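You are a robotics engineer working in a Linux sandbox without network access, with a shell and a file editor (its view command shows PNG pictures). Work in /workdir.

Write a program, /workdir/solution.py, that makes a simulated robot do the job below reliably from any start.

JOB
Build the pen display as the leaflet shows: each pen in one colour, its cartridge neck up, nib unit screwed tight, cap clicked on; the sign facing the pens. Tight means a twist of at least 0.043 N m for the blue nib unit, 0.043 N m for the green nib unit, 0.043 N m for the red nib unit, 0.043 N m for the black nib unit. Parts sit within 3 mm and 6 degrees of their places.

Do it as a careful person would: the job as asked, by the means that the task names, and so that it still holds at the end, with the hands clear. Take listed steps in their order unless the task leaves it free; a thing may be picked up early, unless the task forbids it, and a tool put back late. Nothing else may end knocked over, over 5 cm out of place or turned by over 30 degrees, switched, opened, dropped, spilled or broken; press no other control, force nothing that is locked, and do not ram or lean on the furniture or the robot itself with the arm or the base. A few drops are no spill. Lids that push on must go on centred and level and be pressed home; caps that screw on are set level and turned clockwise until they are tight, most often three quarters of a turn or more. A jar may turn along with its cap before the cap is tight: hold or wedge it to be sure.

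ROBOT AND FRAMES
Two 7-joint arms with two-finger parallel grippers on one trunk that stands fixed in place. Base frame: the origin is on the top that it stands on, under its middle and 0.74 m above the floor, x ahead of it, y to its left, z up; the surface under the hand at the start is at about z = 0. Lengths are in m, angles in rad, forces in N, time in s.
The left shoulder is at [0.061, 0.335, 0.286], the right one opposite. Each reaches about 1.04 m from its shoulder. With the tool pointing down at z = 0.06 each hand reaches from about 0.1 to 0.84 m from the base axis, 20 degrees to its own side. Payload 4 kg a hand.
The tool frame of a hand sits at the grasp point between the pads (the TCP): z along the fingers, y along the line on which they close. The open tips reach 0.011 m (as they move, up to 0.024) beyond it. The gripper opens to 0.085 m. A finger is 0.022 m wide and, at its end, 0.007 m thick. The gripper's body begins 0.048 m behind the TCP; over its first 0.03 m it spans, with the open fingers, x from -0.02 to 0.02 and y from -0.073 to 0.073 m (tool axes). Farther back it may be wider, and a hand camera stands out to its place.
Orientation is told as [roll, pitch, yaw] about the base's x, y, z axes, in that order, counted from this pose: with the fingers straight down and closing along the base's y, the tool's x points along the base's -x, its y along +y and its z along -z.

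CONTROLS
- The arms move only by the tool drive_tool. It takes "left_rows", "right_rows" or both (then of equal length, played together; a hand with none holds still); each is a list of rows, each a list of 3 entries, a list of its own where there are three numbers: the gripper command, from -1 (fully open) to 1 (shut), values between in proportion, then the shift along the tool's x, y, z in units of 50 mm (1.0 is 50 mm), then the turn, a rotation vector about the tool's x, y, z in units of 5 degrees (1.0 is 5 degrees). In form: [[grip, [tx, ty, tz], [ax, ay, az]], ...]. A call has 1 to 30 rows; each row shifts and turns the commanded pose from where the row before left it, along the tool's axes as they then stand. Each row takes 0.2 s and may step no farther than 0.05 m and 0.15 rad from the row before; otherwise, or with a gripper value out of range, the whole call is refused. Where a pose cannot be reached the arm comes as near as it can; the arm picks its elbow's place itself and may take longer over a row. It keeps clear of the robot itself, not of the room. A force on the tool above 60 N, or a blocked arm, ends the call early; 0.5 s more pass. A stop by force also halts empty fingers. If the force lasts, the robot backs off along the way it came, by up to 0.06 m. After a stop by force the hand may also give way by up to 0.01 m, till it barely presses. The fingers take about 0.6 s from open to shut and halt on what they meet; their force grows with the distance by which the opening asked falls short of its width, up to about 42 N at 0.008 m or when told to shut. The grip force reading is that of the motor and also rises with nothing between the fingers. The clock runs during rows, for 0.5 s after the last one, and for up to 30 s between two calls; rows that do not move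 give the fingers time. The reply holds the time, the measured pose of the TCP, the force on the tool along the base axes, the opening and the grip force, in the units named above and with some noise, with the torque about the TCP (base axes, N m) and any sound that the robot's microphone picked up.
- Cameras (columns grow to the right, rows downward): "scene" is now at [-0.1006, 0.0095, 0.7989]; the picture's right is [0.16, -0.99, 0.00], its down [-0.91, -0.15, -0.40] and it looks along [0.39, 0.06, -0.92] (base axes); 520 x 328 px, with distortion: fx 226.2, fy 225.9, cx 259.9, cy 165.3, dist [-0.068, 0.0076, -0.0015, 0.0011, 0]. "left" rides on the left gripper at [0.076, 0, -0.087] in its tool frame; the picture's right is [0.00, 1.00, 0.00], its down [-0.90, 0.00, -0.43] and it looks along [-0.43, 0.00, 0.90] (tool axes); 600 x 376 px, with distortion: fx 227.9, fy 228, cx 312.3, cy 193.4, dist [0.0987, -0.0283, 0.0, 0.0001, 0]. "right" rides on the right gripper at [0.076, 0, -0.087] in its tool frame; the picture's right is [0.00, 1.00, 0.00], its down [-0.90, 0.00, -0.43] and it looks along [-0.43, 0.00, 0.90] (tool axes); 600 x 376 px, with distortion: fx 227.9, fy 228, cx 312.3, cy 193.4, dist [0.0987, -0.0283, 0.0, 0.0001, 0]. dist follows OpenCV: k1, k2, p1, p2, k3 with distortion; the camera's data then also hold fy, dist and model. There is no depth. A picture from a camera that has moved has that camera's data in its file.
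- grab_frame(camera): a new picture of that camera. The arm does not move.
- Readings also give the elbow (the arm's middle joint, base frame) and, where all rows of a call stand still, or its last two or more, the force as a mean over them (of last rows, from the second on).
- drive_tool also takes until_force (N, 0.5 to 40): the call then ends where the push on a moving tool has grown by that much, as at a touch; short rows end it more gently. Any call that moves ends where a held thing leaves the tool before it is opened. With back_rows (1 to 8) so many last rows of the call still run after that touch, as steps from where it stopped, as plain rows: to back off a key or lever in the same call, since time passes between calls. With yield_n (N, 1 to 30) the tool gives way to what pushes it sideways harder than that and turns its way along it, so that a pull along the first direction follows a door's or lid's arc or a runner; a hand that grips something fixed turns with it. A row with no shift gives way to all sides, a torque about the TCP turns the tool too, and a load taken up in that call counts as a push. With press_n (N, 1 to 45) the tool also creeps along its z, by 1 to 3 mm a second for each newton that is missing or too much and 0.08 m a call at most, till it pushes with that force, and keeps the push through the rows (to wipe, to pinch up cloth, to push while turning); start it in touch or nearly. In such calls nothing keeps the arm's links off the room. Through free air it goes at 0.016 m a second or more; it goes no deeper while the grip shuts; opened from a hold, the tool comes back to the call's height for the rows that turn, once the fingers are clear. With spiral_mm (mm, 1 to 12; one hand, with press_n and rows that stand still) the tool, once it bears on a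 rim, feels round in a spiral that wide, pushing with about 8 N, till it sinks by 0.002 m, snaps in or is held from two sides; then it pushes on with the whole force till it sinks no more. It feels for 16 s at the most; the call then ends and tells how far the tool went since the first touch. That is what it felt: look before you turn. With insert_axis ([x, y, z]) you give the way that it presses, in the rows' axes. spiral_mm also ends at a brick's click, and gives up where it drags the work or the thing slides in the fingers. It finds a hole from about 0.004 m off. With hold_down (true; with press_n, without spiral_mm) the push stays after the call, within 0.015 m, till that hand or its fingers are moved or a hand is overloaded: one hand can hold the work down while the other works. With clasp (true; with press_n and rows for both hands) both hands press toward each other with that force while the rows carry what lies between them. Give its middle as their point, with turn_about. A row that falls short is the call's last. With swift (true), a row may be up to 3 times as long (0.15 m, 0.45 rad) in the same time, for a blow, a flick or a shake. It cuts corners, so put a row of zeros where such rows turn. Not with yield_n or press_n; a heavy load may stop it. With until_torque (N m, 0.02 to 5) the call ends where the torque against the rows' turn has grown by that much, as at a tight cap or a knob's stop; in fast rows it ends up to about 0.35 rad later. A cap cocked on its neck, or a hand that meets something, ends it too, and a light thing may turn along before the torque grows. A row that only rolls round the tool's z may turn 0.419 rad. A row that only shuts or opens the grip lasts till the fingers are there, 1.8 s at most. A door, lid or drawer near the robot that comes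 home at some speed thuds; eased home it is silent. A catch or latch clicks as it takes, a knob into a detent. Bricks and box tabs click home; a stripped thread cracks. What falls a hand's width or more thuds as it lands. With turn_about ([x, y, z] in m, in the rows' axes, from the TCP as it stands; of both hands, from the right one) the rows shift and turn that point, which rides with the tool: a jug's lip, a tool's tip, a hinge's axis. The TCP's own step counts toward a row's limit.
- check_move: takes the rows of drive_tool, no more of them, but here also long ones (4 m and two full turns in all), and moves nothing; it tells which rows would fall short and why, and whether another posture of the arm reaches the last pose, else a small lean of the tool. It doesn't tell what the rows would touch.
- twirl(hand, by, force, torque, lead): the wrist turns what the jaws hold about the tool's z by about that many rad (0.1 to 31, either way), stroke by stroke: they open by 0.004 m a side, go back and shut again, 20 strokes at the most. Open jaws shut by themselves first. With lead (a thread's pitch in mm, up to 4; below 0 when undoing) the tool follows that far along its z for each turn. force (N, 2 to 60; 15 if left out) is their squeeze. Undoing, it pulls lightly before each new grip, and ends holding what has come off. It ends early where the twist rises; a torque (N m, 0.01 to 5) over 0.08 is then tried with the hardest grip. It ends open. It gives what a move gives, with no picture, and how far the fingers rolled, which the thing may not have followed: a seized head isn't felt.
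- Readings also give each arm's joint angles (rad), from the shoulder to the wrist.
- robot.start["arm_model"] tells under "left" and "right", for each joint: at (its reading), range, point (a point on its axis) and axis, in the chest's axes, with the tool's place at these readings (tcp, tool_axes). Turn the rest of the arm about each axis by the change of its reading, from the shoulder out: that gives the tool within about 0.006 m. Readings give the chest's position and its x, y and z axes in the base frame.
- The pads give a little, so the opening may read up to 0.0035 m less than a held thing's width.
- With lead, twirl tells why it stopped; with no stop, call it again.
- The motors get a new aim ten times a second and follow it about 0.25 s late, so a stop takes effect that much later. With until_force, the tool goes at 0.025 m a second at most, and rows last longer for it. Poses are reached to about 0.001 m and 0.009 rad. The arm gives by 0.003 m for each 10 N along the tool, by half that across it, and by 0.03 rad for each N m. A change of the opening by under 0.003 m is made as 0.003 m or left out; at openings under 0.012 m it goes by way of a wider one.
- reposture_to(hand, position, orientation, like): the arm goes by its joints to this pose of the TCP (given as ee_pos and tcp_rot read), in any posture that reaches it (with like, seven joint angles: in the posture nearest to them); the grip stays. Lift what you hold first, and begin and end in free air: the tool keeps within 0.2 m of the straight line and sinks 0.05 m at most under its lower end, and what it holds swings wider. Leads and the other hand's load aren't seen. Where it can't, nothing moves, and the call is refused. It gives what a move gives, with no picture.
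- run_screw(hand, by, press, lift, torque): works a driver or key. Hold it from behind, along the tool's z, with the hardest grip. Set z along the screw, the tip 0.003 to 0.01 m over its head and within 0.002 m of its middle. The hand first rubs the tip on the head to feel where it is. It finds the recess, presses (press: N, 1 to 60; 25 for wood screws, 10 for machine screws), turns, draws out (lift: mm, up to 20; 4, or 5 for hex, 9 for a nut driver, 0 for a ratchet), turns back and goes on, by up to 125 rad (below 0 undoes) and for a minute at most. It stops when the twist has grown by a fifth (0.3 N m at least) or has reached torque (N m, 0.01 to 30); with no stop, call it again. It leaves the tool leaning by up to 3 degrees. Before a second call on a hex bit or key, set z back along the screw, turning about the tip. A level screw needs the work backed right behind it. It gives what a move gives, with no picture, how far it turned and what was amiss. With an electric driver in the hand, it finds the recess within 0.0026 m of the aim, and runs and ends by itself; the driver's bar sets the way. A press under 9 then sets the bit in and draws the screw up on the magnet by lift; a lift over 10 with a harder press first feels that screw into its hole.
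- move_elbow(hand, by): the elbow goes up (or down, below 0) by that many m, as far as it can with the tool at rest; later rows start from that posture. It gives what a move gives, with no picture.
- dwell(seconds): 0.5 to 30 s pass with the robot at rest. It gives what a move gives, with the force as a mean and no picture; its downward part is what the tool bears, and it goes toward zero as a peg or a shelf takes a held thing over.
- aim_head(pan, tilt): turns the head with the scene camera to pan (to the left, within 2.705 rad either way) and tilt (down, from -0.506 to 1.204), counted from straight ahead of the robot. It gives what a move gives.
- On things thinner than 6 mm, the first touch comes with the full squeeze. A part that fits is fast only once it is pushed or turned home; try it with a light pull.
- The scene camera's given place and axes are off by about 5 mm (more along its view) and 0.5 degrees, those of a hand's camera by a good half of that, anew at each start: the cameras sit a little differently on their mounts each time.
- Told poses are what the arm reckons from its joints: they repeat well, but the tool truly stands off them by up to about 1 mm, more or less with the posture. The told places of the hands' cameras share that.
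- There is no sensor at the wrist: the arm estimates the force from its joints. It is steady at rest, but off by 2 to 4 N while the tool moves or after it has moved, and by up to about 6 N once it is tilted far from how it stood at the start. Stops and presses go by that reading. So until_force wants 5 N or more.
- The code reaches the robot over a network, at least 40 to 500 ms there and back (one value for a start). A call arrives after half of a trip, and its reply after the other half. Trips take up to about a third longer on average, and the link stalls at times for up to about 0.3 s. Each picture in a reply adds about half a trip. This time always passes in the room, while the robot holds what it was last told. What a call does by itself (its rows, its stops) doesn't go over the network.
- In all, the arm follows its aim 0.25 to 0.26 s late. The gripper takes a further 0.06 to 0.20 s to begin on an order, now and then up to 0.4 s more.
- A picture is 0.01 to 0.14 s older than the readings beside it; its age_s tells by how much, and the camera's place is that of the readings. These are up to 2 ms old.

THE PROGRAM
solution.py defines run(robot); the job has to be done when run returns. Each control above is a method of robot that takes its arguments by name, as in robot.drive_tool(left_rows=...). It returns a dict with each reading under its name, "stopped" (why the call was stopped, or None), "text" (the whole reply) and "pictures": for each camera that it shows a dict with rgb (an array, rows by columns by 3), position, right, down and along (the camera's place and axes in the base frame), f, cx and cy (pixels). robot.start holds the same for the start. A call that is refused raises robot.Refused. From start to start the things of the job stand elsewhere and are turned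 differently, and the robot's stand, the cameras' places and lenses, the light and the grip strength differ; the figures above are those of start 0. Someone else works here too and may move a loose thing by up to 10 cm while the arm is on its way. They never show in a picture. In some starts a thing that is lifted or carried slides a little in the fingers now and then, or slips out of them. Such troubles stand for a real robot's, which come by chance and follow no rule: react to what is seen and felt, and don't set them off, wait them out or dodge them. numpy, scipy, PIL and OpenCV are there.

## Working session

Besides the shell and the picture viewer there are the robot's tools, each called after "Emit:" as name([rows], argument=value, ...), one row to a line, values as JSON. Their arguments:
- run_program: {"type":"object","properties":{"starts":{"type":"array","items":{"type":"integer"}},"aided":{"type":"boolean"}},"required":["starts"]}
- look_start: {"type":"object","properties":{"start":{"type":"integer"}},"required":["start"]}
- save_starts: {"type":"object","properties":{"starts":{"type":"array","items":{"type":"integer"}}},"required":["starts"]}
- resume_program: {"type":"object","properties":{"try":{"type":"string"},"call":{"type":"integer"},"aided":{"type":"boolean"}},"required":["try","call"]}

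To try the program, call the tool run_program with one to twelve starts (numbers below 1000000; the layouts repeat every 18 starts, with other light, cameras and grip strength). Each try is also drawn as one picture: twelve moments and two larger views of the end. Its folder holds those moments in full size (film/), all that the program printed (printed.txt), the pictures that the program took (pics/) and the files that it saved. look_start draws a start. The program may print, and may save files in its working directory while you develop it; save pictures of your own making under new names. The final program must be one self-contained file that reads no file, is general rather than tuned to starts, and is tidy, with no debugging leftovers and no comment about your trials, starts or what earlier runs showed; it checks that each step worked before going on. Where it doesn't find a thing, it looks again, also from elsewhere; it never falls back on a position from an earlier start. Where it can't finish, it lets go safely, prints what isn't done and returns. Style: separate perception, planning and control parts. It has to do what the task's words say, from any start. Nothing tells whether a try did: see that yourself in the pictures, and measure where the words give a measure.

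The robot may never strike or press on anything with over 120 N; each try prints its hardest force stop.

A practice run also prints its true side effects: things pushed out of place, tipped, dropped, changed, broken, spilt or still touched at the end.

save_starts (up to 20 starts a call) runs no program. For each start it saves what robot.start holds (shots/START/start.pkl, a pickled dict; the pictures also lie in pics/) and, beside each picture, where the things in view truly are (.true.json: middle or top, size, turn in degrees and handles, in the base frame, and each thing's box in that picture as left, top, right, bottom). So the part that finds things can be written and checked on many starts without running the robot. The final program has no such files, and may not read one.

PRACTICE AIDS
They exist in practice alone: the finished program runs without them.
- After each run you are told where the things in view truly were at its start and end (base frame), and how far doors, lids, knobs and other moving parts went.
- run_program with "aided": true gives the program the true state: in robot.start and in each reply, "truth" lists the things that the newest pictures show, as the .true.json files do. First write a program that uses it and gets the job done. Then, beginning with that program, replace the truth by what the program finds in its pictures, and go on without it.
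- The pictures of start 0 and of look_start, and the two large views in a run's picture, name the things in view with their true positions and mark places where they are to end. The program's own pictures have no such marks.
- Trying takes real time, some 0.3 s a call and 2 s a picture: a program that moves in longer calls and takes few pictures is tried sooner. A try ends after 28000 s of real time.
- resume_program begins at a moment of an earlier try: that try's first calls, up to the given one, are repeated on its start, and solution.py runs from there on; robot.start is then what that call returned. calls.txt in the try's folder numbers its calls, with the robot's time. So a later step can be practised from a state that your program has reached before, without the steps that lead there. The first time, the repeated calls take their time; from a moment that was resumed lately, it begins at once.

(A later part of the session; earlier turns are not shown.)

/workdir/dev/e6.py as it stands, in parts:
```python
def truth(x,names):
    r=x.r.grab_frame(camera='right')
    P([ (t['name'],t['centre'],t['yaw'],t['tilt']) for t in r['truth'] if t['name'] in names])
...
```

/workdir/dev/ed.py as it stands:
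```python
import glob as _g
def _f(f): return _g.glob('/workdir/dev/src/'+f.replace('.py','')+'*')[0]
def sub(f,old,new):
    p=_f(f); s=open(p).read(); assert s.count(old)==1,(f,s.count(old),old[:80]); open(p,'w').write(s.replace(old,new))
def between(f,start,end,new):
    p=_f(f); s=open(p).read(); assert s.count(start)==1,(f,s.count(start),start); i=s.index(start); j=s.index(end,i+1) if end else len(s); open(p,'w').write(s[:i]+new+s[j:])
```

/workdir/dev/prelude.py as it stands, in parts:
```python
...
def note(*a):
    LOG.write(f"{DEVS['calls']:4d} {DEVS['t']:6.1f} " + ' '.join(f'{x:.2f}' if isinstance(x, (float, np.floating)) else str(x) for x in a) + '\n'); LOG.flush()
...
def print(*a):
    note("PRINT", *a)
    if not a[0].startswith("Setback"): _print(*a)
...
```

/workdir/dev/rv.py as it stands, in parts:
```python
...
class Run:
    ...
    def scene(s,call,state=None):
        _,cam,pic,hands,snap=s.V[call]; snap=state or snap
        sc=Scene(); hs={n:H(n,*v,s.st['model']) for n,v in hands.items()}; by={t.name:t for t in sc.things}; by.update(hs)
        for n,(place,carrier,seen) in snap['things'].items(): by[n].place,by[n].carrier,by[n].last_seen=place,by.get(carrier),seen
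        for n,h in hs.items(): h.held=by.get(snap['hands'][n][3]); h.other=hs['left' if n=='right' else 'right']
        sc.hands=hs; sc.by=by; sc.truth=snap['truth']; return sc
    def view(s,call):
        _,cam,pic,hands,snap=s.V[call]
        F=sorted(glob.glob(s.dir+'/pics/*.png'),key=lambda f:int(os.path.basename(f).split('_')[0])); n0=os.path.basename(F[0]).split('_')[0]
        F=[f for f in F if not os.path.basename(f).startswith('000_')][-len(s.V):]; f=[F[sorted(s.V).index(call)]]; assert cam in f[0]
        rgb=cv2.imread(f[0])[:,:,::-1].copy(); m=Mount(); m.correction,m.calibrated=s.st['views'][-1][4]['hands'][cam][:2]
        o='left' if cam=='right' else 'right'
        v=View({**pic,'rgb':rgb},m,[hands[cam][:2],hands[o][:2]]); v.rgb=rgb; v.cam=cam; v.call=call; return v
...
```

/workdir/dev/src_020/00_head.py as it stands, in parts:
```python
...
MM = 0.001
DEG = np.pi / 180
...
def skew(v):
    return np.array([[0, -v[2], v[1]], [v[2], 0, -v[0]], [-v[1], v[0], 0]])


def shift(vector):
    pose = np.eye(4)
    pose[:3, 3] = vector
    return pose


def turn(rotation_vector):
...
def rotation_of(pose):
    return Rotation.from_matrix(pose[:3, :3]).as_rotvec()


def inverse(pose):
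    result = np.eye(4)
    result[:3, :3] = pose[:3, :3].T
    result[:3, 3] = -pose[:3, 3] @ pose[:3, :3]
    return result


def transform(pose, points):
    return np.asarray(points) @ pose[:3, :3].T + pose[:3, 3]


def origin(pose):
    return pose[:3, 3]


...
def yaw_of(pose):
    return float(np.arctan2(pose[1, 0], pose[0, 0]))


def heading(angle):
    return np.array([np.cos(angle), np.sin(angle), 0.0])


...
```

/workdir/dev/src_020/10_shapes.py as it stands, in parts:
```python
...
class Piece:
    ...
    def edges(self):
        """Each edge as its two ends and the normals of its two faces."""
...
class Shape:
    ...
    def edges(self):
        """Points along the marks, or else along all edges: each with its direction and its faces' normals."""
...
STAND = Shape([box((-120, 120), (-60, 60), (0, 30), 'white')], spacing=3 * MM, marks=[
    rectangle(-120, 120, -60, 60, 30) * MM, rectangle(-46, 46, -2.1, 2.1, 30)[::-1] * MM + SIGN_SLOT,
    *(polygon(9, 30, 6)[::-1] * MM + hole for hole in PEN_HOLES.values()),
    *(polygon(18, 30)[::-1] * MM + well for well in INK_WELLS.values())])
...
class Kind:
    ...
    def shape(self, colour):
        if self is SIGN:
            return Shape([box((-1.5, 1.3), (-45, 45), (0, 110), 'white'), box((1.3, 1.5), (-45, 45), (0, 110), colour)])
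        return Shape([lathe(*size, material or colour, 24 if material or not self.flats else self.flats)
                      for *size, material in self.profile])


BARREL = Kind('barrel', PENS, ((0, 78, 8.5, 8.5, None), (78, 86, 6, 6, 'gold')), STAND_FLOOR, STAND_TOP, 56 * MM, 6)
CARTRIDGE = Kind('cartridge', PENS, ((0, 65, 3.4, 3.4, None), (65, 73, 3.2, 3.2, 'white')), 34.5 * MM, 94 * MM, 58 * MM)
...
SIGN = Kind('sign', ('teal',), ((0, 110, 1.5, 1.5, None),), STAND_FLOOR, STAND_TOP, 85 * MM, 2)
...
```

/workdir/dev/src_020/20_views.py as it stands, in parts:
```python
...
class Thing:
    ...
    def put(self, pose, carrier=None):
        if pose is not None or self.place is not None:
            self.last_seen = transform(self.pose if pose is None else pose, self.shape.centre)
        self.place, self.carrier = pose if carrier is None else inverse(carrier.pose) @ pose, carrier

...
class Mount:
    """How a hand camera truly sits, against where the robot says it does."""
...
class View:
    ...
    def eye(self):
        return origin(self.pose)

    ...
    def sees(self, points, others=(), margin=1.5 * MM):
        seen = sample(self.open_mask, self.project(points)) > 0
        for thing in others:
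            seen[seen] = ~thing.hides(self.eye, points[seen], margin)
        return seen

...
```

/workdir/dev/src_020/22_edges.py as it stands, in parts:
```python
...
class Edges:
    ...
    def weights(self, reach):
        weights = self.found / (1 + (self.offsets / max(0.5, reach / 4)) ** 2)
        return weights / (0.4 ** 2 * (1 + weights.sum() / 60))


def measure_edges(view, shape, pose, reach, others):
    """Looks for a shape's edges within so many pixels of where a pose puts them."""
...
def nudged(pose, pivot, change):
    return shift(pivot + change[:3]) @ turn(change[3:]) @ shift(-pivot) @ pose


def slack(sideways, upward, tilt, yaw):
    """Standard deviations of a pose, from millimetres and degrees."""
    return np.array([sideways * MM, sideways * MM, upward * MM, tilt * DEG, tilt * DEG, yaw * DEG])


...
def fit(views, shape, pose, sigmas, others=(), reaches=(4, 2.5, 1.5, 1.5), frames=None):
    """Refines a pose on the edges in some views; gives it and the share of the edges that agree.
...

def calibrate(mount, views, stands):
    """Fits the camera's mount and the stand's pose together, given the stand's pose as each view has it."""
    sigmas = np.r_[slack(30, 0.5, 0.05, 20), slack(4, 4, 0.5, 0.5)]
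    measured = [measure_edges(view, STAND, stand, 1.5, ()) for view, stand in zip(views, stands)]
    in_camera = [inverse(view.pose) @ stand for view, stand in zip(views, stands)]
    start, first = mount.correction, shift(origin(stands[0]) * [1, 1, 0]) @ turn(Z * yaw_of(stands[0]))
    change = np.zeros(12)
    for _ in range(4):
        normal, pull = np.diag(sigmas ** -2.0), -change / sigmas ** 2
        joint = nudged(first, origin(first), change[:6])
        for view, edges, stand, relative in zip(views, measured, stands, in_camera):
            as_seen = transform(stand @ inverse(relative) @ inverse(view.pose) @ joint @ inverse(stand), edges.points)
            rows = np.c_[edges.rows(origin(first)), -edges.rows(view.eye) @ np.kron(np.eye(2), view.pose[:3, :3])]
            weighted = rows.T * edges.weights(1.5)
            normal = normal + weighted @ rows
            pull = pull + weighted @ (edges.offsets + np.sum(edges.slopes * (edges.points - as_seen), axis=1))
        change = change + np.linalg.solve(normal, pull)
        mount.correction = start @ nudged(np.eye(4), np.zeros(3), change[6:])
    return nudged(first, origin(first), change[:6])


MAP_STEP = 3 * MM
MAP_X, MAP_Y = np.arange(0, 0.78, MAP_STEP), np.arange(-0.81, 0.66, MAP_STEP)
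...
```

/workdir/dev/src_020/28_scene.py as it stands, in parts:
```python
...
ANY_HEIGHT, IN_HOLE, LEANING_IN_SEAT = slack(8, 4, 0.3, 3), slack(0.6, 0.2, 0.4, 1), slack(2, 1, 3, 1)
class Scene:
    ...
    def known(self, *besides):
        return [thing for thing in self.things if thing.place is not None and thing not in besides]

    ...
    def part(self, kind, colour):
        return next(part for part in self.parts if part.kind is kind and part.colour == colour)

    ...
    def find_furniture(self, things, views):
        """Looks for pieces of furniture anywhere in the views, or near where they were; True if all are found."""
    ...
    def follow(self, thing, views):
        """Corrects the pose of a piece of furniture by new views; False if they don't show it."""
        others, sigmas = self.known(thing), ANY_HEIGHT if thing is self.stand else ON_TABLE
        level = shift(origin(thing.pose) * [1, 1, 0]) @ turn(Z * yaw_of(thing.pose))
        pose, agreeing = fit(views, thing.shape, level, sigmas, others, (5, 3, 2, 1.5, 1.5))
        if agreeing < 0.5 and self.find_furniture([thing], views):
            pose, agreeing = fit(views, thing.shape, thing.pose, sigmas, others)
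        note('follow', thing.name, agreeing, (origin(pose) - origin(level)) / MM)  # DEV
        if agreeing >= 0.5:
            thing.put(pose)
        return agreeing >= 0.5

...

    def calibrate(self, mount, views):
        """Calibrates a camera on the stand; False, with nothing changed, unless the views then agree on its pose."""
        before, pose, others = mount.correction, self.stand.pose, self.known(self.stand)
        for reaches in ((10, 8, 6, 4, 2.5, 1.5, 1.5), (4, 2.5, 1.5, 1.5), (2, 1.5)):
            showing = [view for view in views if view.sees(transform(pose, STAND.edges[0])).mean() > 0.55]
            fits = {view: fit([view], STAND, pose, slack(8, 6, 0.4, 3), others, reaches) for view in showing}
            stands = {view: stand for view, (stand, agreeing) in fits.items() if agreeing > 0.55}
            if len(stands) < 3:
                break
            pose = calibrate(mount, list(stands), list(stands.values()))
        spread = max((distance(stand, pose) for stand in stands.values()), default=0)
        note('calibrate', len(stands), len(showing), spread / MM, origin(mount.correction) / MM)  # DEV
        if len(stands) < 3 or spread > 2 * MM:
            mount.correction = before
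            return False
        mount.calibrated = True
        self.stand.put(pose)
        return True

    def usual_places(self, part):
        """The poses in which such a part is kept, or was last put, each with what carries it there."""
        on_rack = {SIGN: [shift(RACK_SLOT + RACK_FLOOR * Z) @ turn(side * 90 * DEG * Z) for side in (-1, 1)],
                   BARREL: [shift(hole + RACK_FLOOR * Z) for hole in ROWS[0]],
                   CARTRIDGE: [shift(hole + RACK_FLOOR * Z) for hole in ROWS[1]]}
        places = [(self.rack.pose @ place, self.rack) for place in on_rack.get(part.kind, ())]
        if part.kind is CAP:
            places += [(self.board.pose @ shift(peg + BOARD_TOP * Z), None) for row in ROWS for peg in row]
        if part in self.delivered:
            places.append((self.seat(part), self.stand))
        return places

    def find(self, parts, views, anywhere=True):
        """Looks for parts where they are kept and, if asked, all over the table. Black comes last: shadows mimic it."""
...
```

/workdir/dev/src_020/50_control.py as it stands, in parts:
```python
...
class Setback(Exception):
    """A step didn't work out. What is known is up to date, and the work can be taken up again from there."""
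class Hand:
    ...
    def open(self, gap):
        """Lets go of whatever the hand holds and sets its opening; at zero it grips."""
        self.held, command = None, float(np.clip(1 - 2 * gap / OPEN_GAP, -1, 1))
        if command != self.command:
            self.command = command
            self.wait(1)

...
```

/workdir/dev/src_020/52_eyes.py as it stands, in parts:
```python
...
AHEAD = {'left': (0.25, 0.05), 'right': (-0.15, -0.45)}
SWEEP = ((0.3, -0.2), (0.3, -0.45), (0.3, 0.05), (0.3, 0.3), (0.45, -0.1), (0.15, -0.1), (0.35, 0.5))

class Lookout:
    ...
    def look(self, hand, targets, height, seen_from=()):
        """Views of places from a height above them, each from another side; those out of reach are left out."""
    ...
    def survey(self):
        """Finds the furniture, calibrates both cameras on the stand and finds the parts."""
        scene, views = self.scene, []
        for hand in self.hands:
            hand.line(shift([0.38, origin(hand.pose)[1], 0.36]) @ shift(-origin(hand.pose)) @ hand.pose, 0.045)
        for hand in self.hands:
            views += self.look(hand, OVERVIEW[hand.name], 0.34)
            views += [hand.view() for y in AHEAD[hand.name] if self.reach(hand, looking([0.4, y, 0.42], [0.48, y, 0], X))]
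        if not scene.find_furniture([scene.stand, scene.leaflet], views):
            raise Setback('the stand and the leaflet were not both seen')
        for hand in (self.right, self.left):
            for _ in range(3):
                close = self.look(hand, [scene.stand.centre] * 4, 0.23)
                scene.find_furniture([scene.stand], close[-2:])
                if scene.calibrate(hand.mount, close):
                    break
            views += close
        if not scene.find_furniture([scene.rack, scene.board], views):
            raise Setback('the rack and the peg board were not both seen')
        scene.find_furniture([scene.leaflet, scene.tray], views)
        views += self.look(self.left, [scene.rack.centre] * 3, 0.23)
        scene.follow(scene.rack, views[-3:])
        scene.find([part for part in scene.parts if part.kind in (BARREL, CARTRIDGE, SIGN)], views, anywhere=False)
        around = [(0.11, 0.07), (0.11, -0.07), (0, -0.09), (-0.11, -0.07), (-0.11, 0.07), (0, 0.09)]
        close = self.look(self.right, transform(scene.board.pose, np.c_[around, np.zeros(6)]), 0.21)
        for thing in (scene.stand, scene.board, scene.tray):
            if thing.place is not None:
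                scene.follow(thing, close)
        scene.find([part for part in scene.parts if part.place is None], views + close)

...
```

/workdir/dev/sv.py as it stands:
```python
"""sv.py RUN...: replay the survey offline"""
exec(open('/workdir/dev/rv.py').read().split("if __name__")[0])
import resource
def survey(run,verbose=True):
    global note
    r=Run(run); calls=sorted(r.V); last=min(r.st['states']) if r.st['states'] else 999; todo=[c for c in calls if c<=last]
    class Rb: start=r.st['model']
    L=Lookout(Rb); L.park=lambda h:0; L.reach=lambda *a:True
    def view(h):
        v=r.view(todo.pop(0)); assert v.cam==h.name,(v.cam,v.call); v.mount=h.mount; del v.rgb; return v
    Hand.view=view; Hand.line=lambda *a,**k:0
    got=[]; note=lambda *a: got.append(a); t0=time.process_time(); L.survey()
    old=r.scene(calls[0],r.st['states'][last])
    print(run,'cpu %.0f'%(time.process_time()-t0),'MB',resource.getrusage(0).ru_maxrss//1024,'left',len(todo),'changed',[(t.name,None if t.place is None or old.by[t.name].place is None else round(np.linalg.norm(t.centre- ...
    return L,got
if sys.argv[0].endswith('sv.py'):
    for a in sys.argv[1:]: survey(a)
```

```bash
cd /workdir/dev; export OMP_NUM_THREADS=1 OPENBLAS_NUM_THREADS=1; cat > c1.py <<'E'
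exec(open('/workdir/dev/rv.py').read().split("if __name__")[0])
for run in sys.argv[1:]:
    r=Run(run); calls=sorted(r.V); last=min(r.st['states'])
    tr=r.st['states'][last]['truth']['pen stand']; T=shift(np.r_[tr['centre'][:2],0])@turn(Z*tr['yaw']*DEG)
    S=r.scene(calls[0],r.st['states'][last]); print(run,origin(T)/MM,origin(S.board.pose)/MM, 'mount', origin(r.view(calls[0]).mount.correction)/MM)
    for c in calls:
        if c>last: break
        v=r.view(c)
        if v.cam!='right': continue
        out=f'{c} eye {v.eye/MM} j {r.V[c][3]["right"][2]} '
        for t,P in ((S.stand,T),(S.board,S.board.pose)):
            seen=v.sees(transform(P,t.shape.edges[0])).mean()
            if seen>0.4:
                p,a=fit([v],t.shape,P,slack(8,6,.5,3),S.known(t),(8,6,4,2.5,1.5,1.5)); out+=f'\n      {t.name[:5]} seen {seen:.2f} agr {a:.2f} d{(origin(p)-origin(P))/MM} r{rotation_of(p@inverse(P))/DEG}'
        print(out)
E
python c1.py 020_start53
```

```text
020_start53 [ 303. -137.    0.] [ 335.84 -399.6    -0.29] mount [ 1.98 -2.07  3.39]
40 eye [ 358.47 -484.2   342.9 ] j [-0.37 -0.13  0.08  2.26  0.04  0.78 -0.1 ] 
      peg b seen 0.90 agr 0.98 d[ 2.02 -0.41  0.42] r[ 0.02 -0.04 -1.8 ]
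44 eye [ 334.45 -191.42  342.19] j [ 0.11 -0.13 -0.03  2.25 -0.25  0.88  1.05] 
      stand seen 1.00 agr 0.99 d[3.31 0.13 0.14] r[-0.03 -0.1  -1.66]
      peg b seen 0.66 agr 0.96 d[-3.51  0.96  1.05] r[-0.17 -0.07 -1.75]
48 eye [ 426.4  -508.27  343.6 ] j [ 0.09  0.38  0.35  1.67  0.11  1.18 -1.89] 
      peg b seen 0.87 agr 0.96 d[2.36 1.92 0.74] r[ 0.13 -0.05 -1.85]
53 eye [ 283.34 -214.72  342.99] j [ 1.26  0.57  1.66  1.99 -0.58  1.51 -3.06] 
      stand seen 0.99 agr 1.00 d[3.19 0.18 0.79] r[ 0.16 -0.43 -1.75]
      peg b seen 0.79 agr 0.96 d[-3.94  0.43  0.22] r[-0.09  0.04 -1.73]
57 eye [359.17 -84.77 342.59] j [ 1.86  0.34  1.1   1.91 -0.08  1.02 -1.27] 
      stand seen 0.96 agr 1.00 d[-0.33  0.77  0.07] r[-0.11  0.08 -1.69]
      peg b seen 0.43 agr 0.89 d[-6.55  1.62  2.17] r[ 0.1  -0.19 -1.55]
61 eye [334.27   8.36 343.27] j [ 1.44  0.11  0.68  2.04 -0.19  0.79  0.4 ] 
      stand seen 0.79 agr 1.00 d[-1.38  0.58  0.23] r[ 0.01 -0.09 -1.67]
66 eye [ 396.87 -151.    421.41] j [ 1.37 -0.13  0.44  2.18  0.78  0.82 -1.4 ] 
      stand seen 0.72 agr 1.00 d[1.37 5.24 0.74] r[ 0.16 -0.01 -1.5 ]
      peg b seen 0.43 agr 0.97 d[-4.86  5.94 -2.07] r[ 0.14  0.31 -1.83]
71 eye [ 395.66 -449.37  422.61] j [-0.06 -0.27  0.47  2.27 -0.34  0.59  0.78] 
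      peg b seen 0.83 agr 0.98 d[1.96 4.52 1.94] r[ 0.25 -0.04 -1.6 ]
75 eye [ 373.59 -139.16  246.28] j [ 0.21  0.27 -0.63  2.24  0.46  0.63 -1.19] 
      stand seen 0.90 agr 1.00 d[ 1.01 -0.12  0.1 ] r[-0.06 -0.11 -1.7 ]
      peg b seen 0.53 agr 0.86 d[-5.84 -0.67  0.61] r[ 0.08 -0.01 -1.79]
80 eye [306.07 -69.13 247.55] j [ 0.07  0.27 -0.58  2.23  0.04  0.59  0.92] 
      stand seen 0.92 agr 1.00 d[1.14 0.29 0.07] r[ 0.   -0.2  -1.65]
84 eye [ 238.7  -135.49  247.67] j [-0.1   0.5  -0.95  2.06  0.38  0.92  2.08] 
      stand seen 0.94 agr 0.99 d[ 1.2  -0.08  0.18] r[ 0.15 -0.08 -1.66]
      peg b seen 0.46 agr 0.92 d[-6.09 -1.41 -0.82] r[-0.04 -0.23 -1.65]
89 eye [ 305.31 -204.2   247.28] j [-0.12  0.74 -1.35  2.08  0.83  1.21  3.06] 
      stand seen 0.95 agr 1.00 d[1.21 0.1  0.25] r[ 0.07 -0.01 -1.65]
129 eye [ 465.41 -543.78  213.84] j [-1.07  0.56 -0.82  2.06  0.71  0.67 -0.74] 
      peg b seen 0.40 agr 1.00 d[ 3.06  0.49 -0.13] r[-0.09  0.03 -1.89]
134 eye [ 302.1  -450.66  212.66] j [-1.1   0.31 -0.33  2.3  -0.02  0.58  1.85] 
      peg b seen 0.53 agr 0.98 d[ 3.02 -1.77  0.39] r[ 0.08 -0.04 -1.8 ]
139 eye [ 188.69 -433.12  213.06] j [-1.23  0.49 -1.28  2.45  0.75  0.82  3.02] 
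      peg b seen 0.62 agr 0.97 d[-2.6  -1.72  0.96] r[-0.25 -0.87 -1.9 ]
144 eye [ 267.14 -356.58  213.55] j [-0.67  0.86 -1.63  2.45  1.01  1.2   3.05] 
      peg b seen 0.59 agr 1.00 d[-2.4  -1.53 -0.25] r[ 0.02  0.04 -1.84]
149 eye [ 465.4  -324.21  213.43] j [-0.01  0.36 -0.23  2.19  0.32  0.52 -0.99] 
      peg b seen 0.78 agr 0.97 d[-2.09  1.68  0.35] r[-0.14  0.13 -1.91]
153 eye [ 461.89 -341.17  214.35] j [-0.89  0.59 -0.87  2.04  0.51  0.71  0.77] 
      peg b seen 0.83 agr 0.96 d[ 0.61  1.96 -0.03] r[ 0.07 -0.03 -1.95]
```

```bash
cd /workdir/dev; export OMP_NUM_THREADS=1 OPENBLAS_NUM_THREADS=1; cat > /tmp/e.py <<'E'
exec(open('/workdir/dev/ed.py').read())
between('22_edges','def calibrate(mount',None,'''MOUNT_ERROR, ARM_ERROR, AT_REST = slack(4, 4, 0.4, 0.4), slack(0.5, 0.5, 0.1, 0.1), slack(30, 0.5, 0.05, 20)


def sighting(view, thing, pose, others):
    """From the pose at which a view shows a thing: how far that is from its known pose, and how surely so."""
    edges = measure_edges(view, thing.shape, pose, 1.5, others)
    rows = edges.rows(origin(pose))
    weighted = rows.T * edges.weights(1.5)
    covariance = np.linalg.inv(weighted @ rows + np.diag(slack(50, 50, 10, 10) ** -2.0))
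    apart = np.r_[origin(pose) - origin(thing.pose), rotation_of(pose @ inverse(thing.pose))]
    return apart + covariance @ weighted @ edges.offsets, np.linalg.inv(covariance + np.diag(ARM_ERROR ** 2))


def reconcile(mount, sightings):
    """The changes of a camera's mount and of the things' poses that make all sightings agree, outliers apart."""
    things = list(dict.fromkeys(thing for _, thing in sightings))
    sigmas = np.r_[MOUNT_ERROR, np.tile(AT_REST, len(things))]
    so_far = np.r_[origin(mount.correction), rotation_of(mount.correction), np.zeros(6 * len(things))]
    change, trust = np.zeros(len(sigmas)), np.ones(len(sightings))
    for attempt in range(6):
        normal, pull = np.diag(sigmas ** -2.0), -so_far / sigmas ** 2
        for index, ((view, thing), (apart, sureness)) in enumerate(sightings.items()):
            by_camera = np.kron(np.eye(2), view.pose[:3, :3])
            by_camera[:3, 3:] = skew(view.eye - origin(thing.pose)) @ view.pose[:3, :3]
            rows = np.hstack([-by_camera] + [np.eye(6) * (other is thing) for other in things])
            miss = apart - rows @ change
            trust[index] = 1 / (1 + miss @ sureness @ miss / 20) if attempt else 1
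            weighted = trust[index] * rows.T @ sureness
            normal, pull = normal + weighted @ rows, pull + weighted @ apart
        change = np.linalg.solve(normal, pull)
    return change[:6], dict(zip(things, change[6:].reshape(-1, 6))), trust
''')
between('28_scene','    def calibrate(self','    def usual_places','''    def calibrate(self, mount, views):
        """Calibrates a camera on the stand, the rack and the board; False unless enough views agree on them."""
        things = [thing for thing in (self.stand, self.rack, self.board) if thing.place is not None]
        for reaches in ((10, 8, 6, 4, 2.5, 1.5, 1.5), (4, 2.5, 1.5, 1.5))[mount.calibrated:]:
            sightings = {}
            for view, thing in itertools.product([view for view in views if view.mount is mount], things):
                others = self.known(thing)
                if view.sees(transform(thing.pose, thing.shape.edges[0]), others).mean() > 0.55:
                    pose, agreeing = fit([view], thing.shape, thing.pose, slack(8, 6, 0.4, 3), others, reaches)
                    if agreeing > 0.7:
                        sightings[view, thing] = sighting(view, thing, pose, others)
            if len(sightings) < 4:
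                return False
            change, moves, trust = reconcile(mount, sightings)
            note('calibrate', len(sightings), np.sort(trust)[:5], change[:3] / MM, change[3:] / DEG)  # DEV
            if np.sum(trust > 0.5) < 4:
                return False
            mount.correction, mount.calibrated = mount.correction @ nudged(np.eye(4), np.zeros(3), change), True
            for thing, move in moves.items():
                thing.put(nudged(thing.pose, origin(thing.pose), move))
        return True

''')
between('52_eyes','''        for hand in (self.right, self.left):
            for _ in range(3):''','''        scene.find([part for part in scene.parts if part.place is None], views + close)''','''        for hand in (self.right, self.left):
            for _ in range(3):
                views += self.look(hand, transform(scene.stand.pose, OVER_STAND), 0.23)
                scene.find_furniture([scene.stand], views[-2:])
                if scene.calibrate(hand.mount, views):
                    break
        if not scene.find_furniture([scene.rack, scene.board], views):
            raise Setback('the rack and the peg board were not both seen')
        scene.find_furniture([scene.leaflet, scene.tray], views)
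        views += self.look(self.left, [scene.rack.centre] * 3, 0.23)
        scene.calibrate(self.left.mount, views)
        scene.follow(scene.rack, views[-3:])
        scene.find([part for part in scene.parts if part.kind in (BARREL, CARTRIDGE, SIGN)], views, anywhere=False)
        close = self.look(self.right, transform(scene.board.pose, AROUND_BOARD), 0.21)
        scene.calibrate(self.right.mount, views + close)
        for thing in (scene.stand, scene.board, scene.tray):
            if thing.place is not None:
                scene.follow(thing, close)
''')
sub('52_eyes',"SWEEP = (","""OVER_STAND = np.array([(0.04, 0, 0), (-0.04, 0, 0), (0, 0.03, 0), (0, -0.03, 0)])
AROUND_BOARD = np.c_[[(0.11, 0.07), (0.11, -0.07), (0, -0.09), (-0.11, -0.07), (-0.11, 0.07), (0, 0.09)], np.zeros(6)]
SWEEP = (""")
E
python /tmp/e.py; cat > c2.py <<'E'
exec(open('/workdir/dev/sv.py').read().split("if sys.argv[0]")[0])
for a in sys.argv[1:]:
    L,got=survey(a); r=Run(a); st=r.st['states'][min(r.st['states'])]; tr=st['truth']
    for g in got:
        if g[0] in('calibrate','follow'): print('   ',*[round(float(x),2) if isinstance(x,float) else x for x in g])
    print('    stand err',origin(L.scene.stand.pose)[:2]/MM-np.array(tr['pen stand']['centre'][:2])/MM,round(yaw_of(L.scene.stand.pose)/DEG-tr['pen stand']['yaw'],2),'scores',np.array([g[2] for g in got if g[0]=='found'][9:]))
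    for h in L.hands: print('    ',h.name,origin(h.mount.correction)/MM,rotation_of(h.mount.correction)/DEG,'old',origin(st['hands'][h.name][0])/MM,rotation_of(st['hands'][h.name][0])/DEG)
E
(python c2.py 020_start53 020_start45 > /tmp/o1 2>&1 & python c2.py 020_start40 020_start51 > /tmp/o2 2>&1; wait); cat /tmp/o1 /tmp/o2
```

```text
Traceback (most recent call last):
  File "/workdir/dev/c2.py", line 3, in <module>
    L,got=survey(a); r=Run(a); st=r.st['states'][min(r.st['states'])]; tr=st['truth']
          ~~~~~~^^^
  File "<string>", line 12, in survey
  File "/workdir/dev/src/52_eyes.py", line 67, in survey
    if not scene.find_furniture([scene.stand, scene.leaflet], views):
           ~~~~~~~~~~~~~~~~~~~~^^^^^^^^^^^^^^^^^^^^^^^^^^^^^^^^^^^^^
  File "/workdir/dev/src/28_scene.py", line 44, in find_furniture
    for pose, score in match_marks(views, thing.shape, yaws, 12)
                       ^^^^^^^^^^^
NameError: name 'match_marks' is not defined. Did you mean: 'match_part'?
Traceback (most recent call last):
  File "/workdir/dev/c2.py", line 3, in <module>
    L,got=survey(a); r=Run(a); st=r.st['states'][min(r.st['states'])]; tr=st['truth']
          ~~~~~~^^^
  File "<string>", line 12, in survey
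  File "/workdir/dev/src/52_eyes.py", line 67, in survey
    if not scene.find_furniture([scene.stand, scene.leaflet], views):
           ~~~~~~~~~~~~~~~~~~~~^^^^^^^^^^^^^^^^^^^^^^^^^^^^^^^^^^^^^
  File "/workdir/dev/src/28_scene.py", line 44, in find_furniture
    for pose, score in match_marks(views, thing.shape, yaws, 12)
                       ^^^^^^^^^^^
NameError: name 'match_marks' is not defined. Did you mean: 'match_part'?
```

```bash
cd /workdir/dev; export OMP_NUM_THREADS=1 OPENBLAS_NUM_THREADS=1; python - <<'E'
o=open('src_020/22_edges.py').read(); open('src/22_edges.py','a').write('\n\n'+o[o.index('MAP_STEP = '):])
E
(python c2.py 020_start53 020_start45 > /tmp/o1 2>&1 & python c2.py 020_start40 020_start51 > /tmp/o2 2>&1; wait); cat /tmp/o1 /tmp/o2
```

```text
020_start53 cpu 42 MB 291 left 0 changed [('stand', np.float64(4.9)), ('leaflet', np.float64(3.1)), ('tray', np.float64(3.5)), ('green barrel', np.float64(2.4)), ('red barrel', np.float64(1.7)), ('black barrel', np.float64(1.7)), ('blue cartridge', np.float64(2.4)), ('green cartridge', np.float64(1.7)), ('red cartridge', np.float64(2.5)), ('black cartridge', np.float64(2.4)), ('blue nib unit', np.float64(1.8)), ('red nib unit', np.float64(3.0)), ('black nib unit', np.float64(2.0)), ('green cap', np.float64(1.9)), ('red cap', np.float64(3.0)), ('black cap', np.float64(108.8)), ('purple ink bottle', np.float64(1.6)), ('teal sign', np.float64(2.1))]
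    calibrate 9 [0.82 0.89 0.92 0.97 0.97] [-0.06  3.14 -0.62] [ 0.19  0.13 -0.1 ]
    calibrate 9 [0.84 0.9  0.92 0.96 0.97] [-0.02  0.07 -0.16] [0.01 0.   0.01]
    calibrate 6 [0.97 0.97 0.97 0.99 1.  ] [ 2.17 -1.27  0.3 ] [ 0.14 -0.04  0.07]
    calibrate 6 [0.97 0.98 0.98 0.99 1.  ] [-0.01 -0.02  0.  ] [-0.  0.  0.]
    calibrate 15 [0.37 0.47 0.7  0.78 0.8 ] [0.34 0.09 1.47] [ 0.06 -0.02 -0.02]
    follow rack 0.9 [-0.11 -0.12  1.6 ]
    calibrate 20 [0.64 0.77 0.84 0.86 0.86] [-0.3   1.06 -1.85] [0.09 0.05 0.04]
    follow stand 0.97 [-0.14 -0.46  0.36]
    follow peg board 0.8 [ 0.   -0.39 -0.01]
    follow tray 0.55 [ 0.02  0.41 -1.9 ]
    stand err [ 0.97 -0.4 ] -0.36 scores [0.74 0.67 0.6  0.73 0.62 0.72 0.5  0.62 0.59 0.59]
     left [ 2.5  -1.21  1.77] [ 0.19 -0.06  0.05] old [ 1.98 -2.07  3.39] [ 0.16 -0.   -0.22]
     right [-0.38  4.29 -2.63] [ 0.28  0.18 -0.05] old [ 0.68  3.82 -2.57] [ 0.24 -0.11  1.27]
020_start45 cpu 46 MB 335 left 0 changed [('stand', np.float64(3.5)), ('leaflet', np.float64(2.2)), ('rack', np.float64(1.5)), ('tray', np.float64(5.8)), ('blue cartridge', np.float64(2.5)), ('blue nib unit', np.float64(1.9)), ('green nib unit', np.float64(2.2)), ('red nib unit', np.float64(2.0)), ('black nib unit', np.float64(1.6)), ('green cap', np.float64(2.4)), ('red cap', np.float64(1.8)), ('black cap', np.float64(2.2)), ('purple ink bottle', np.float64(2.1)), ('orange ink bottle', np.float64(2.0)), ('teal sign', np.float64(2.9))]
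    calibrate 6 [0.94 0.97 0.97 0.98 0.98] [-3.04  0.52 -1.14] [-0.18  0.25 -0.07]
    calibrate 6 [0.95 0.97 0.98 0.98 0.98] [-0.04 -0.04  0.01] [-0.01  0.01  0.  ]
    calibrate 7 [0.97 0.98 0.98 0.98 0.99] [ 0.96 -1.79 -3.05] [ 0.05 -0.02  0.13]
    calibrate 8 [0.97 0.98 0.98 0.98 0.98] [0.02 0.14 0.03] [ 0.03 -0.    0.01]
    calibrate 18 [0.4  0.64 0.69 0.74 0.76] [-0.68  0.22  0.62] [ 0.01  0.14 -0.05]
    follow rack 0.87 [-0.27  0.31 -1.2 ]
    calibrate 16 [0.48 0.51 0.59 0.59 0.65] [ 0.32  1.05 -0.77] [ 0.09 -0.02  0.05]
    follow stand 0.99 [ 0.21 -0.36 -1.06]
    follow peg board 0.73 [-0.11  0.12 -1.9 ]
    follow tray 0.67 [-1.32 -2.   -3.33]
    stand err [ 0.5  -0.45] 0.33 scores [0.73 0.63 0.6  0.66 0.56 0.72 0.56 0.71 0.59 0.66]
     left [ 0.3  -1.43 -2.4 ] [0.09 0.11 0.09] old [ 0.93 -1.34 -4.27] [ 0.08 -0.02 -0.19]
     right [-2.76  1.53 -1.91] [-0.1   0.23 -0.02] old [-2.46  1.7  -3.49] [-0.06  0.09  0.79]
020_start40 cpu 42 MB 293 left 0 changed [('leaflet', np.float64(6.8)), ('rack', np.float64(2.8)), ('tray', np.float64(10.3)), ('blue barrel', np.float64(2.7)), ('green barrel', np.float64(2.6)), ('red barrel', np.float64(2.6)), ('black barrel', np.float64(3.0)), ('blue cartridge', np.float64(3.7)), ('green cartridge', np.float64(3.7)), ('red cartridge', np.float64(3.4)), ('black cartridge', np.float64(3.7)), ('blue nib unit', np.float64(4.4)), ('red nib unit', np.float64(3.4)), ('black nib unit', np.float64(2.4)), ('green cap', np.float64(2.3)), ('red cap', np.float64(3.9)), ('black cap', np.float64(4.2)), ('purple ink bottle', np.float64(5.6)), ('orange ink bottle', np.float64(5.7)), ('teal sign', np.float64(3.3))]
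    calibrate 9 [0.68 0.79 0.89 0.9  0.91] [2.17 1.56 1.15] [-0.11 -0.05  0.52]
    calibrate 9 [0.7  0.8  0.88 0.91 0.91] [-0.06  0.15 -0.33] [0.01 0.01 0.  ]
    calibrate 6 [0.98 0.98 0.98 0.98 0.98] [ 2.71 -1.27  1.39] [-0.13  0.09 -0.32]
    calibrate 6 [0.98 0.98 0.98 0.98 0.98] [-0.02 -0.04 -0.04] [-0.01  0.    0.01]
    calibrate 16 [0.43 0.6  0.66 0.72 0.86] [0.3  0.08 0.86] [ 0.03 -0.02 -0.06]
    follow rack 0.91 [ 0.07 -0.2   1.14]
    calibrate 17 [0.46 0.51 0.63 0.65 0.77] [-0.99  1.1  -1.32] [ 0.09  0.18 -0.08]
    follow stand 0.99 [-0.69 -0.83  0.81]
    follow peg board 0.71 [ 0.16  0.08 -0.15]
    follow tray 0.72 [ 1.23  1.43 -3.13]
    stand err [-0.65 -1.66] -0.3 scores [0.71 0.68 0.69 0.75 0.62 0.65 0.73 0.66 0.59 0.67]
     left [ 2.99 -1.22  2.2 ] [-0.11  0.07 -0.37] old [ 3.53 -1.95  3.25] [-0.15 -0.12 -0.12]
     right [ 1.11  2.79 -0.5 ] [-0.01  0.13  0.44] old [ 3.31  2.1  -0.21] [-0.06 -0.4   1.93]
020_start51 cpu 52 MB 332 left 0 changed [('stand', np.float64(2.6)), ('leaflet', np.float64(4.0)), ('tray', np.float64(2.2)), ('red nib unit', np.float64(1.6)), ('purple ink bottle', np.float64(2.4)), ('orange ink bottle', np.float64(1.6)), ('teal sign', np.float64(1.9))]
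    calibrate 8 [0.78 0.91 0.93 0.95 0.95] [ 1.4   0.24 -0.62] [-0.11 -0.18  0.09]
    calibrate 8 [0.78 0.91 0.94 0.95 0.96] [ 0.01 -0.01 -0.03] [-0. -0. -0.]
    calibrate 7 [0.97 0.97 0.98 0.98 0.99] [-0.89  1.53  4.18] [-0.12  0.09 -0.02]
    calibrate 7 [0.98 0.98 0.98 0.98 0.99] [-0.02  0.03 -0.07] [ 0.    0.01 -0.  ]
    calibrate 17 [0.47 0.67 0.69 0.72 0.75] [0.02 0.17 0.95] [ 0.03  0.02 -0.02]
    follow rack 0.88 [-0.2   0.37  0.78]
    calibrate 17 [0.53 0.58 0.74 0.79 0.83] [ 0.23  1.23 -2.58] [ 0.08 -0.03 -0.02]
    follow stand 0.99 [ 0.3  -0.27  0.08]
    follow peg board 0.88 [-0.09 -0.35 -0.33]
    follow tray 0.69 [-0.84  0.34 -3.  ]
    stand err [-0.35 -1.28] 0.08 scores [0.62 0.76 0.5  0.66 0.67 0.74 0.61 0.67 0.6  0.42]
     left [-0.89  1.73  5.06] [-0.09  0.11 -0.04] old [-1.58  1.15  5.41] [-0.11  0.24 -0.24]
     right [ 1.65  1.46 -3.23] [-0.03 -0.21  0.06] old [-0.45  1.09 -3.65] [-0.1   0.24 -0.53]
```

```bash
cd /workdir/dev; export OMP_NUM_THREADS=1 OPENBLAS_NUM_THREADS=1; cat > c3.py <<'E'
exec(open('/workdir/dev/rv.py').read().split("if __name__")[0])
for a in sys.argv[1:]:
    r=Run(a); calls=sorted(r.V); last=min(r.st['states']); S=r.scene(calls[0],r.st['states'][last]); V=[r.view(c) for c in calls if c<=last]
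    for t in S.parts: t.put(None)
    cal={}
    for cam in ('left','right'):
        old=r.st['states'][last]['hands'][cam][0]; m=Mount(); vs=[v for v in V if v.cam==cam]
        for v in vs: v.mount=m
        keep=S.rack.place,S.board.place; S.rack.place=S.board.place=None
        S.calibrate(m,vs[:-(3 if cam=='left' else 6)]); c1=m.correction
        S.calibrate(m,vs); c3=m.correction
        S.rack.place,S.board.place=keep; S.calibrate(m,vs); c2=m.correction
        cal[cam]=dict(old=old,s1=c1,s1all=c3,s2=c2)
    res={}
    later=[c for c in calls if c>last]
    for c in later[::2]:
        v=r.view(c); S2=r.scene(c); tr=S2.truth['pen stand']; T=shift(np.r_[tr['centre'][:2],0])@turn(Z*tr['yaw']*DEG)
        if v.sees(transform(T,STAND.edges[0]),S2.known(S2.stand)).mean()<0.4 or v.eye[2]>0.3: continue
        for k,cc in cal[v.cam].items():
            v.mount.correction=cc; v.masks={}
            p,ag=fit([v],STAND,T,ANY_HEIGHT,S2.known(S2.stand),(5,3,2,1.5,1.5))
            if ag>0.8: res.setdefault((v.cam,k),[]).append(np.r_[(origin(p)-origin(T))/MM,yaw_of(p@inverse(T))/DEG])
    print(a)
    for k,x in sorted(res.items()): x=np.array(x); print('  ',k,len(x),'mean',x.mean(0),'sd',x.std(0))
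E
(python c3.py 020_start49 020_start47 020_start52 > /tmp/o1 2>&1 & python c3.py 020_start40 020_start51 020_start48 > /tmp/o2 2>&1; wait); cat /tmp/o1 /tmp/o2
```

```text
020_start49
   ('left', 'old') 12 mean [-0.01  0.03  0.14 -0.27] sd [1.09 0.48 0.71 0.03]
   ('left', 's1') 12 mean [ 0.19 -0.12 -0.19  0.25] sd [0.17 0.28 0.41 0.03]
   ('left', 's1all') 12 mean [ 0.18 -0.13 -0.24  0.26] sd [0.17 0.29 0.41 0.03]
   ('left', 's2') 12 mean [ 0.22 -0.36 -0.23  0.23] sd [0.15 0.31 0.31 0.03]
   ('right', 'old') 5 mean [ 0.01  0.4  -0.01  0.04] sd [0.34 0.19 0.18 0.02]
   ('right', 's1') 5 mean [-0.03  0.42 -0.22  0.29] sd [0.16 0.16 0.19 0.02]
   ('right', 's1all') 5 mean [-0.03  0.42 -0.17  0.29] sd [0.16 0.16 0.19 0.02]
   ('right', 's2') 5 mean [ 0.02  0.4  -0.14  0.29] sd [0.24 0.2  0.19 0.02]
020_start47
   ('left', 'old') 7 mean [-0.55  0.02 -0.21 -0.71] sd [1.31 0.69 0.16 0.03]
   ('left', 's1') 7 mean [-0.12  0.26  0.17 -0.09] sd [0.19 0.25 0.31 0.03]
   ('left', 's1all') 7 mean [-0.13  0.26  0.12 -0.09] sd [0.2  0.24 0.29 0.03]
   ('left', 's2') 7 mean [-0.35  0.05 -0.02 -0.07] sd [0.3  0.2  0.31 0.04]
   ('right', 'old') 13 mean [ 1.13  0.91  0.24 -0.05] sd [0.38 0.38 0.39 0.04]
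   ('right', 's1') 13 mean [ 0.98  0.92 -0.09  0.11] sd [0.24 0.38 0.42 0.04]
   ('right', 's1all') 13 mean [ 0.97  0.93 -0.24  0.11] sd [0.24 0.39 0.42 0.04]
   ('right', 's2') 13 mean [ 0.97  0.95 -0.27 -0.  ] sd [0.19 0.47 0.43 0.04]
020_start52
   ('left', 'old') 12 mean [ 0.04 -0.08  0.16  0.05] sd [0.65 0.24 0.3  0.03]
   ('left', 's1') 12 mean [-0.12 -0.12  0.27  0.43] sd [0.15 0.25 0.32 0.03]
   ('left', 's1all') 12 mean [-0.1  -0.08  0.41  0.43] sd [0.15 0.24 0.31 0.03]
   ('left', 's2') 12 mean [-0.14 -0.31  0.4   0.43] sd [0.2  0.27 0.32 0.03]
   ('right', 'old') 8 mean [-1.16  0.12  0.08  0.4 ] sd [0.39 0.34 0.37 0.04]
   ('right', 's1') 8 mean [-1.18 -0.03  0.37  0.38] sd [0.37 0.31 0.26 0.04]
   ('right', 's1all') 8 mean [-1.18 -0.03  0.38  0.38] sd [0.37 0.31 0.25 0.04]
   ('right', 's2') 8 mean [-1.35 -0.11  0.16  0.36] sd [0.47 0.38 0.28 0.04]
020_start40
   ('left', 'old') 10 mean [-0.6  -0.55 -0.15 -0.78] sd [0.42 0.36 0.34 0.03]
   ('left', 's1') 10 mean [-0.5  -0.6   0.11 -0.49] sd [0.07 0.19 0.19 0.03]
   ('left', 's1all') 10 mean [-0.49 -0.59  0.18 -0.49] sd [0.08 0.18 0.18 0.03]
   ('left', 's2') 10 mean [-0.61 -0.94  0.09 -0.56] sd [0.16 0.27 0.21 0.03]
   ('right', 'old') 4 mean [-0.17 -0.7   0.16 -2.05] sd [0.99 0.99 0.3  0.02]
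   ('right', 's1') 6 mean [ 0.29 -1.11  0.65 -0.56] sd [0.5  0.4  0.33 0.03]
   ('right', 's1all') 6 mean [ 0.31 -1.13  0.82 -0.55] sd [0.5  0.43 0.34 0.04]
   ('right', 's2') 6 mean [ 0.14 -1.14  0.67 -0.42] sd [0.29 0.4  0.51 0.04]
020_start51
   ('left', 'old') 10 mean [-0.39 -0.06  0.05  0.57] sd [0.5  0.28 0.11 0.01]
   ('left', 's1') 10 mean [0.02 0.11 1.89 0.29] sd [0.18 0.15 0.21 0.02]
   ('left', 's1all') 10 mean [0.03 0.12 1.95 0.3 ] sd [0.19 0.15 0.2  0.02]
   ('left', 's2') 10 mean [-0.22 -0.26  1.07  0.33] sd [0.22 0.19 0.17 0.02]
   ('right', 'old') 11 mean [-1.69 -1.15 -0.32  1.  ] sd [0.63 0.35 0.3  0.03]
   ('right', 's1') 11 mean [-0.75 -1.11  0.44  0.28] sd [0.16 0.2  0.13 0.02]
   ('right', 's1all') 11 mean [-0.76 -1.1   0.36  0.28] sd [0.16 0.2  0.12 0.02]
   ('right', 's2') 11 mean [-0.86 -1.11  0.15  0.3 ] sd [0.28 0.27 0.11 0.03]
020_start48
   ('left', 'old') 12 mean [ 0.28 -0.   -0.32 -0.22] sd [0.52 0.36 0.33 0.03]
   ('left', 's1') 12 mean [0.48 0.1  0.65 0.21] sd [0.19 0.25 0.13 0.03]
   ('left', 's1all') 12 mean [0.48 0.11 0.67 0.22] sd [0.19 0.25 0.13 0.03]
   ('left', 's2') 12 mean [ 0.27 -0.13 -0.14  0.28] sd [0.13 0.13 0.15 0.03]
   ('right', 'old') 8 mean [ 0.92  1.5  -0.34 -0.26] sd [1.13 0.58 1.17 0.12]
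   ('right', 's1') 8 mean [0.19 1.33 0.25 0.22] sd [0.38 0.63 0.52 0.11]
   ('right', 's1all') 8 mean [0.18 1.38 0.31 0.22] sd [0.34 0.52 0.55 0.12]
   ('right', 's2') 8 mean [-0.04  1.22  0.57  0.31] sd [0.4  0.75 0.36 0.12]
```

```bash
cd /workdir/dev; export OMP_NUM_THREADS=1 OPENBLAS_NUM_THREADS=1; cat > /tmp/e.py <<'E'
exec(open('/workdir/dev/ed.py').read())
between('22_edges','MOUNT_ERROR, ARM_ERROR','MAP_STEP = ','''MOUNT_ERROR, ARM_ERROR, AT_REST = slack(4, 4, 0.4, 0.4), slack(0.5, 0.5, 0.1, 0.1), slack(30, 0.2, 0.05, 20)


def sighting(view, seen, expected, others):
    """How far a view shows the stand from where it is expected, and the weight matrix of that finding."""
    edges = measure_edges(view, STAND, seen, 1.5, others)
    rows = edges.rows(origin(seen))
    weighted = rows.T * edges.weights(1.5)
    covariance = np.linalg.inv(weighted @ rows + np.diag(slack(50, 50, 10, 10) ** -2.0))
    apart = np.r_[origin(seen) - origin(expected), rotation_of(seen @ inverse(expected))]
    return apart + covariance @ weighted @ edges.offsets, np.linalg.inv(covariance + np.diag(ARM_ERROR ** 2))


def reconcile(mount, expected, sightings):
    """A camera's mount and the stand's pose on which the sightings agree, and how many of them do."""
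    sigmas = np.r_[MOUNT_ERROR, AT_REST]
    so_far = np.r_[origin(mount.correction), rotation_of(mount.correction), np.zeros(6)]
    change = np.zeros(12)
    for tolerance in (np.inf, 100, 40, 20, 20):
        normal, pull, agreeing = np.diag(sigmas ** -2.0), -so_far / sigmas ** 2, 0
        for view, (apart, weight) in sightings.items():
            rows = np.hstack([-np.kron(np.eye(2), view.pose[:3, :3]), np.eye(6)])
            rows[:3, 3:6] = skew(origin(expected) - view.eye) @ view.pose[:3, :3]
            miss = apart - rows @ change
            trust = 1 / (1 + miss @ weight @ miss / tolerance)
            normal, pull = normal + trust * rows.T @ weight @ rows, pull + trust * rows.T @ weight @ apart
            agreeing += trust > 0.5
        change = np.linalg.solve(normal, pull)
    correction = mount.correction @ nudged(np.eye(4), np.zeros(3), change[:6])
    return correction, nudged(expected, origin(expected), change[6:]), agreeing


''')
sub('00_head','def heading(angle):','''def on_table(pose):
    return shift(origin(pose) * [1, 1, 0]) @ turn(Z * yaw_of(pose))


def heading(angle):''')
sub('28_scene','level = shift(origin(thing.pose) * [1, 1, 0]) @ turn(Z * yaw_of(thing.pose))','level = on_table(thing.pose)')
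between('28_scene','    def calibrate(self','    def usual_places','''    def calibrate(self, mount, views):
        """Calibrates a camera on the stand, as seen from near and from afar; False unless enough views agree."""
        others = self.known(self.stand)
        for reaches in ((10, 8, 6, 4, 2.5, 1.5, 1.5), (4, 2.5, 1.5, 1.5)):
            expected, sightings = on_table(self.stand.pose), {}
            for view in views:
                if view.mount is mount and view.sees(transform(expected, STAND.edges[0]), others).mean() > 0.55:
                    seen, agreeing = fit([view], STAND, expected, slack(8, 6, 0.4, 3), others, reaches)
                    if agreeing > 0.7:
                        sightings[view] = sighting(view, seen, expected, others)
            correction, pose, agreeing = reconcile(mount, expected, sightings)
            note('calibrate', len(sightings), agreeing, origin(correction) / MM, rotation_of(correction) / DEG)  # DEV
            if agreeing < 4:
                return False
            mount.correction, mount.calibrated = correction, True
            self.stand.put(pose)
        return True

''')
sub('52_eyes','''        scene.calibrate(self.left.mount, views)
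''','')
sub('52_eyes','''        scene.calibrate(self.right.mount, views + close)
''','')
E
python /tmp/e.py; sed -i 's/S.calibrate(m,vs); c3=m.correction/c3=c1/; s/S.rack.place,S.board.place=keep; S.calibrate(m,vs); c2=m.correction/S.rack.place,S.board.place=keep/; s/dict(old=old,s1=c1,s1all=c3,s2=c2)/dict(s1=c1)/' c3.py
(python c3.py 020_start49 020_start47 020_start52 > /tmp/o1 2>&1 & python c3.py 020_start40 020_start51 020_start48 > /tmp/o2 2>&1; wait); cat /tmp/o1 /tmp/o2
```

```text
020_start49
   ('left', 's1') 12 mean [ 0.23 -0.09  0.06  0.26] sd [0.18 0.29 0.43 0.03]
   ('right', 's1') 5 mean [-0.03  0.42  0.01  0.28] sd [0.16 0.17 0.18 0.02]
020_start47
   ('left', 's1') 7 mean [-0.17  0.25 -0.08 -0.1 ] sd [0.21 0.21 0.25 0.03]
   ('right', 's1') 13 mean [1.   0.89 0.2  0.1 ] sd [0.26 0.36 0.41 0.04]
020_start52
   ('left', 's1') 12 mean [-0.13 -0.16  0.15  0.42] sd [0.16 0.25 0.32 0.03]
   ('right', 's1') 8 mean [-1.19 -0.05  0.11  0.38] sd [0.39 0.3  0.25 0.04]
020_start40
   ('left', 's1') 10 mean [-0.5  -0.6   0.03 -0.49] sd [0.07 0.18 0.19 0.03]
   ('right', 's1') 6 mean [ 0.25 -1.07  0.19 -0.56] sd [0.51 0.35 0.33 0.03]
020_start51
   ('left', 's1') 10 mean [-0.24 -0.23  0.03  0.3 ] sd [0.17 0.16 0.1  0.01]
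   ('right', 's1') 11 mean [-0.83 -1.07 -0.34  0.29] sd [0.23 0.24 0.1  0.03]
020_start48
   ('left', 's1') 12 mean [ 0.39 -0.02 -0.15  0.23] sd [0.16 0.13 0.14 0.03]
   ('right', 's1') 8 mean [ 0.18  1.36 -0.03  0.2 ] sd [0.38 0.57 0.5  0.12]
```

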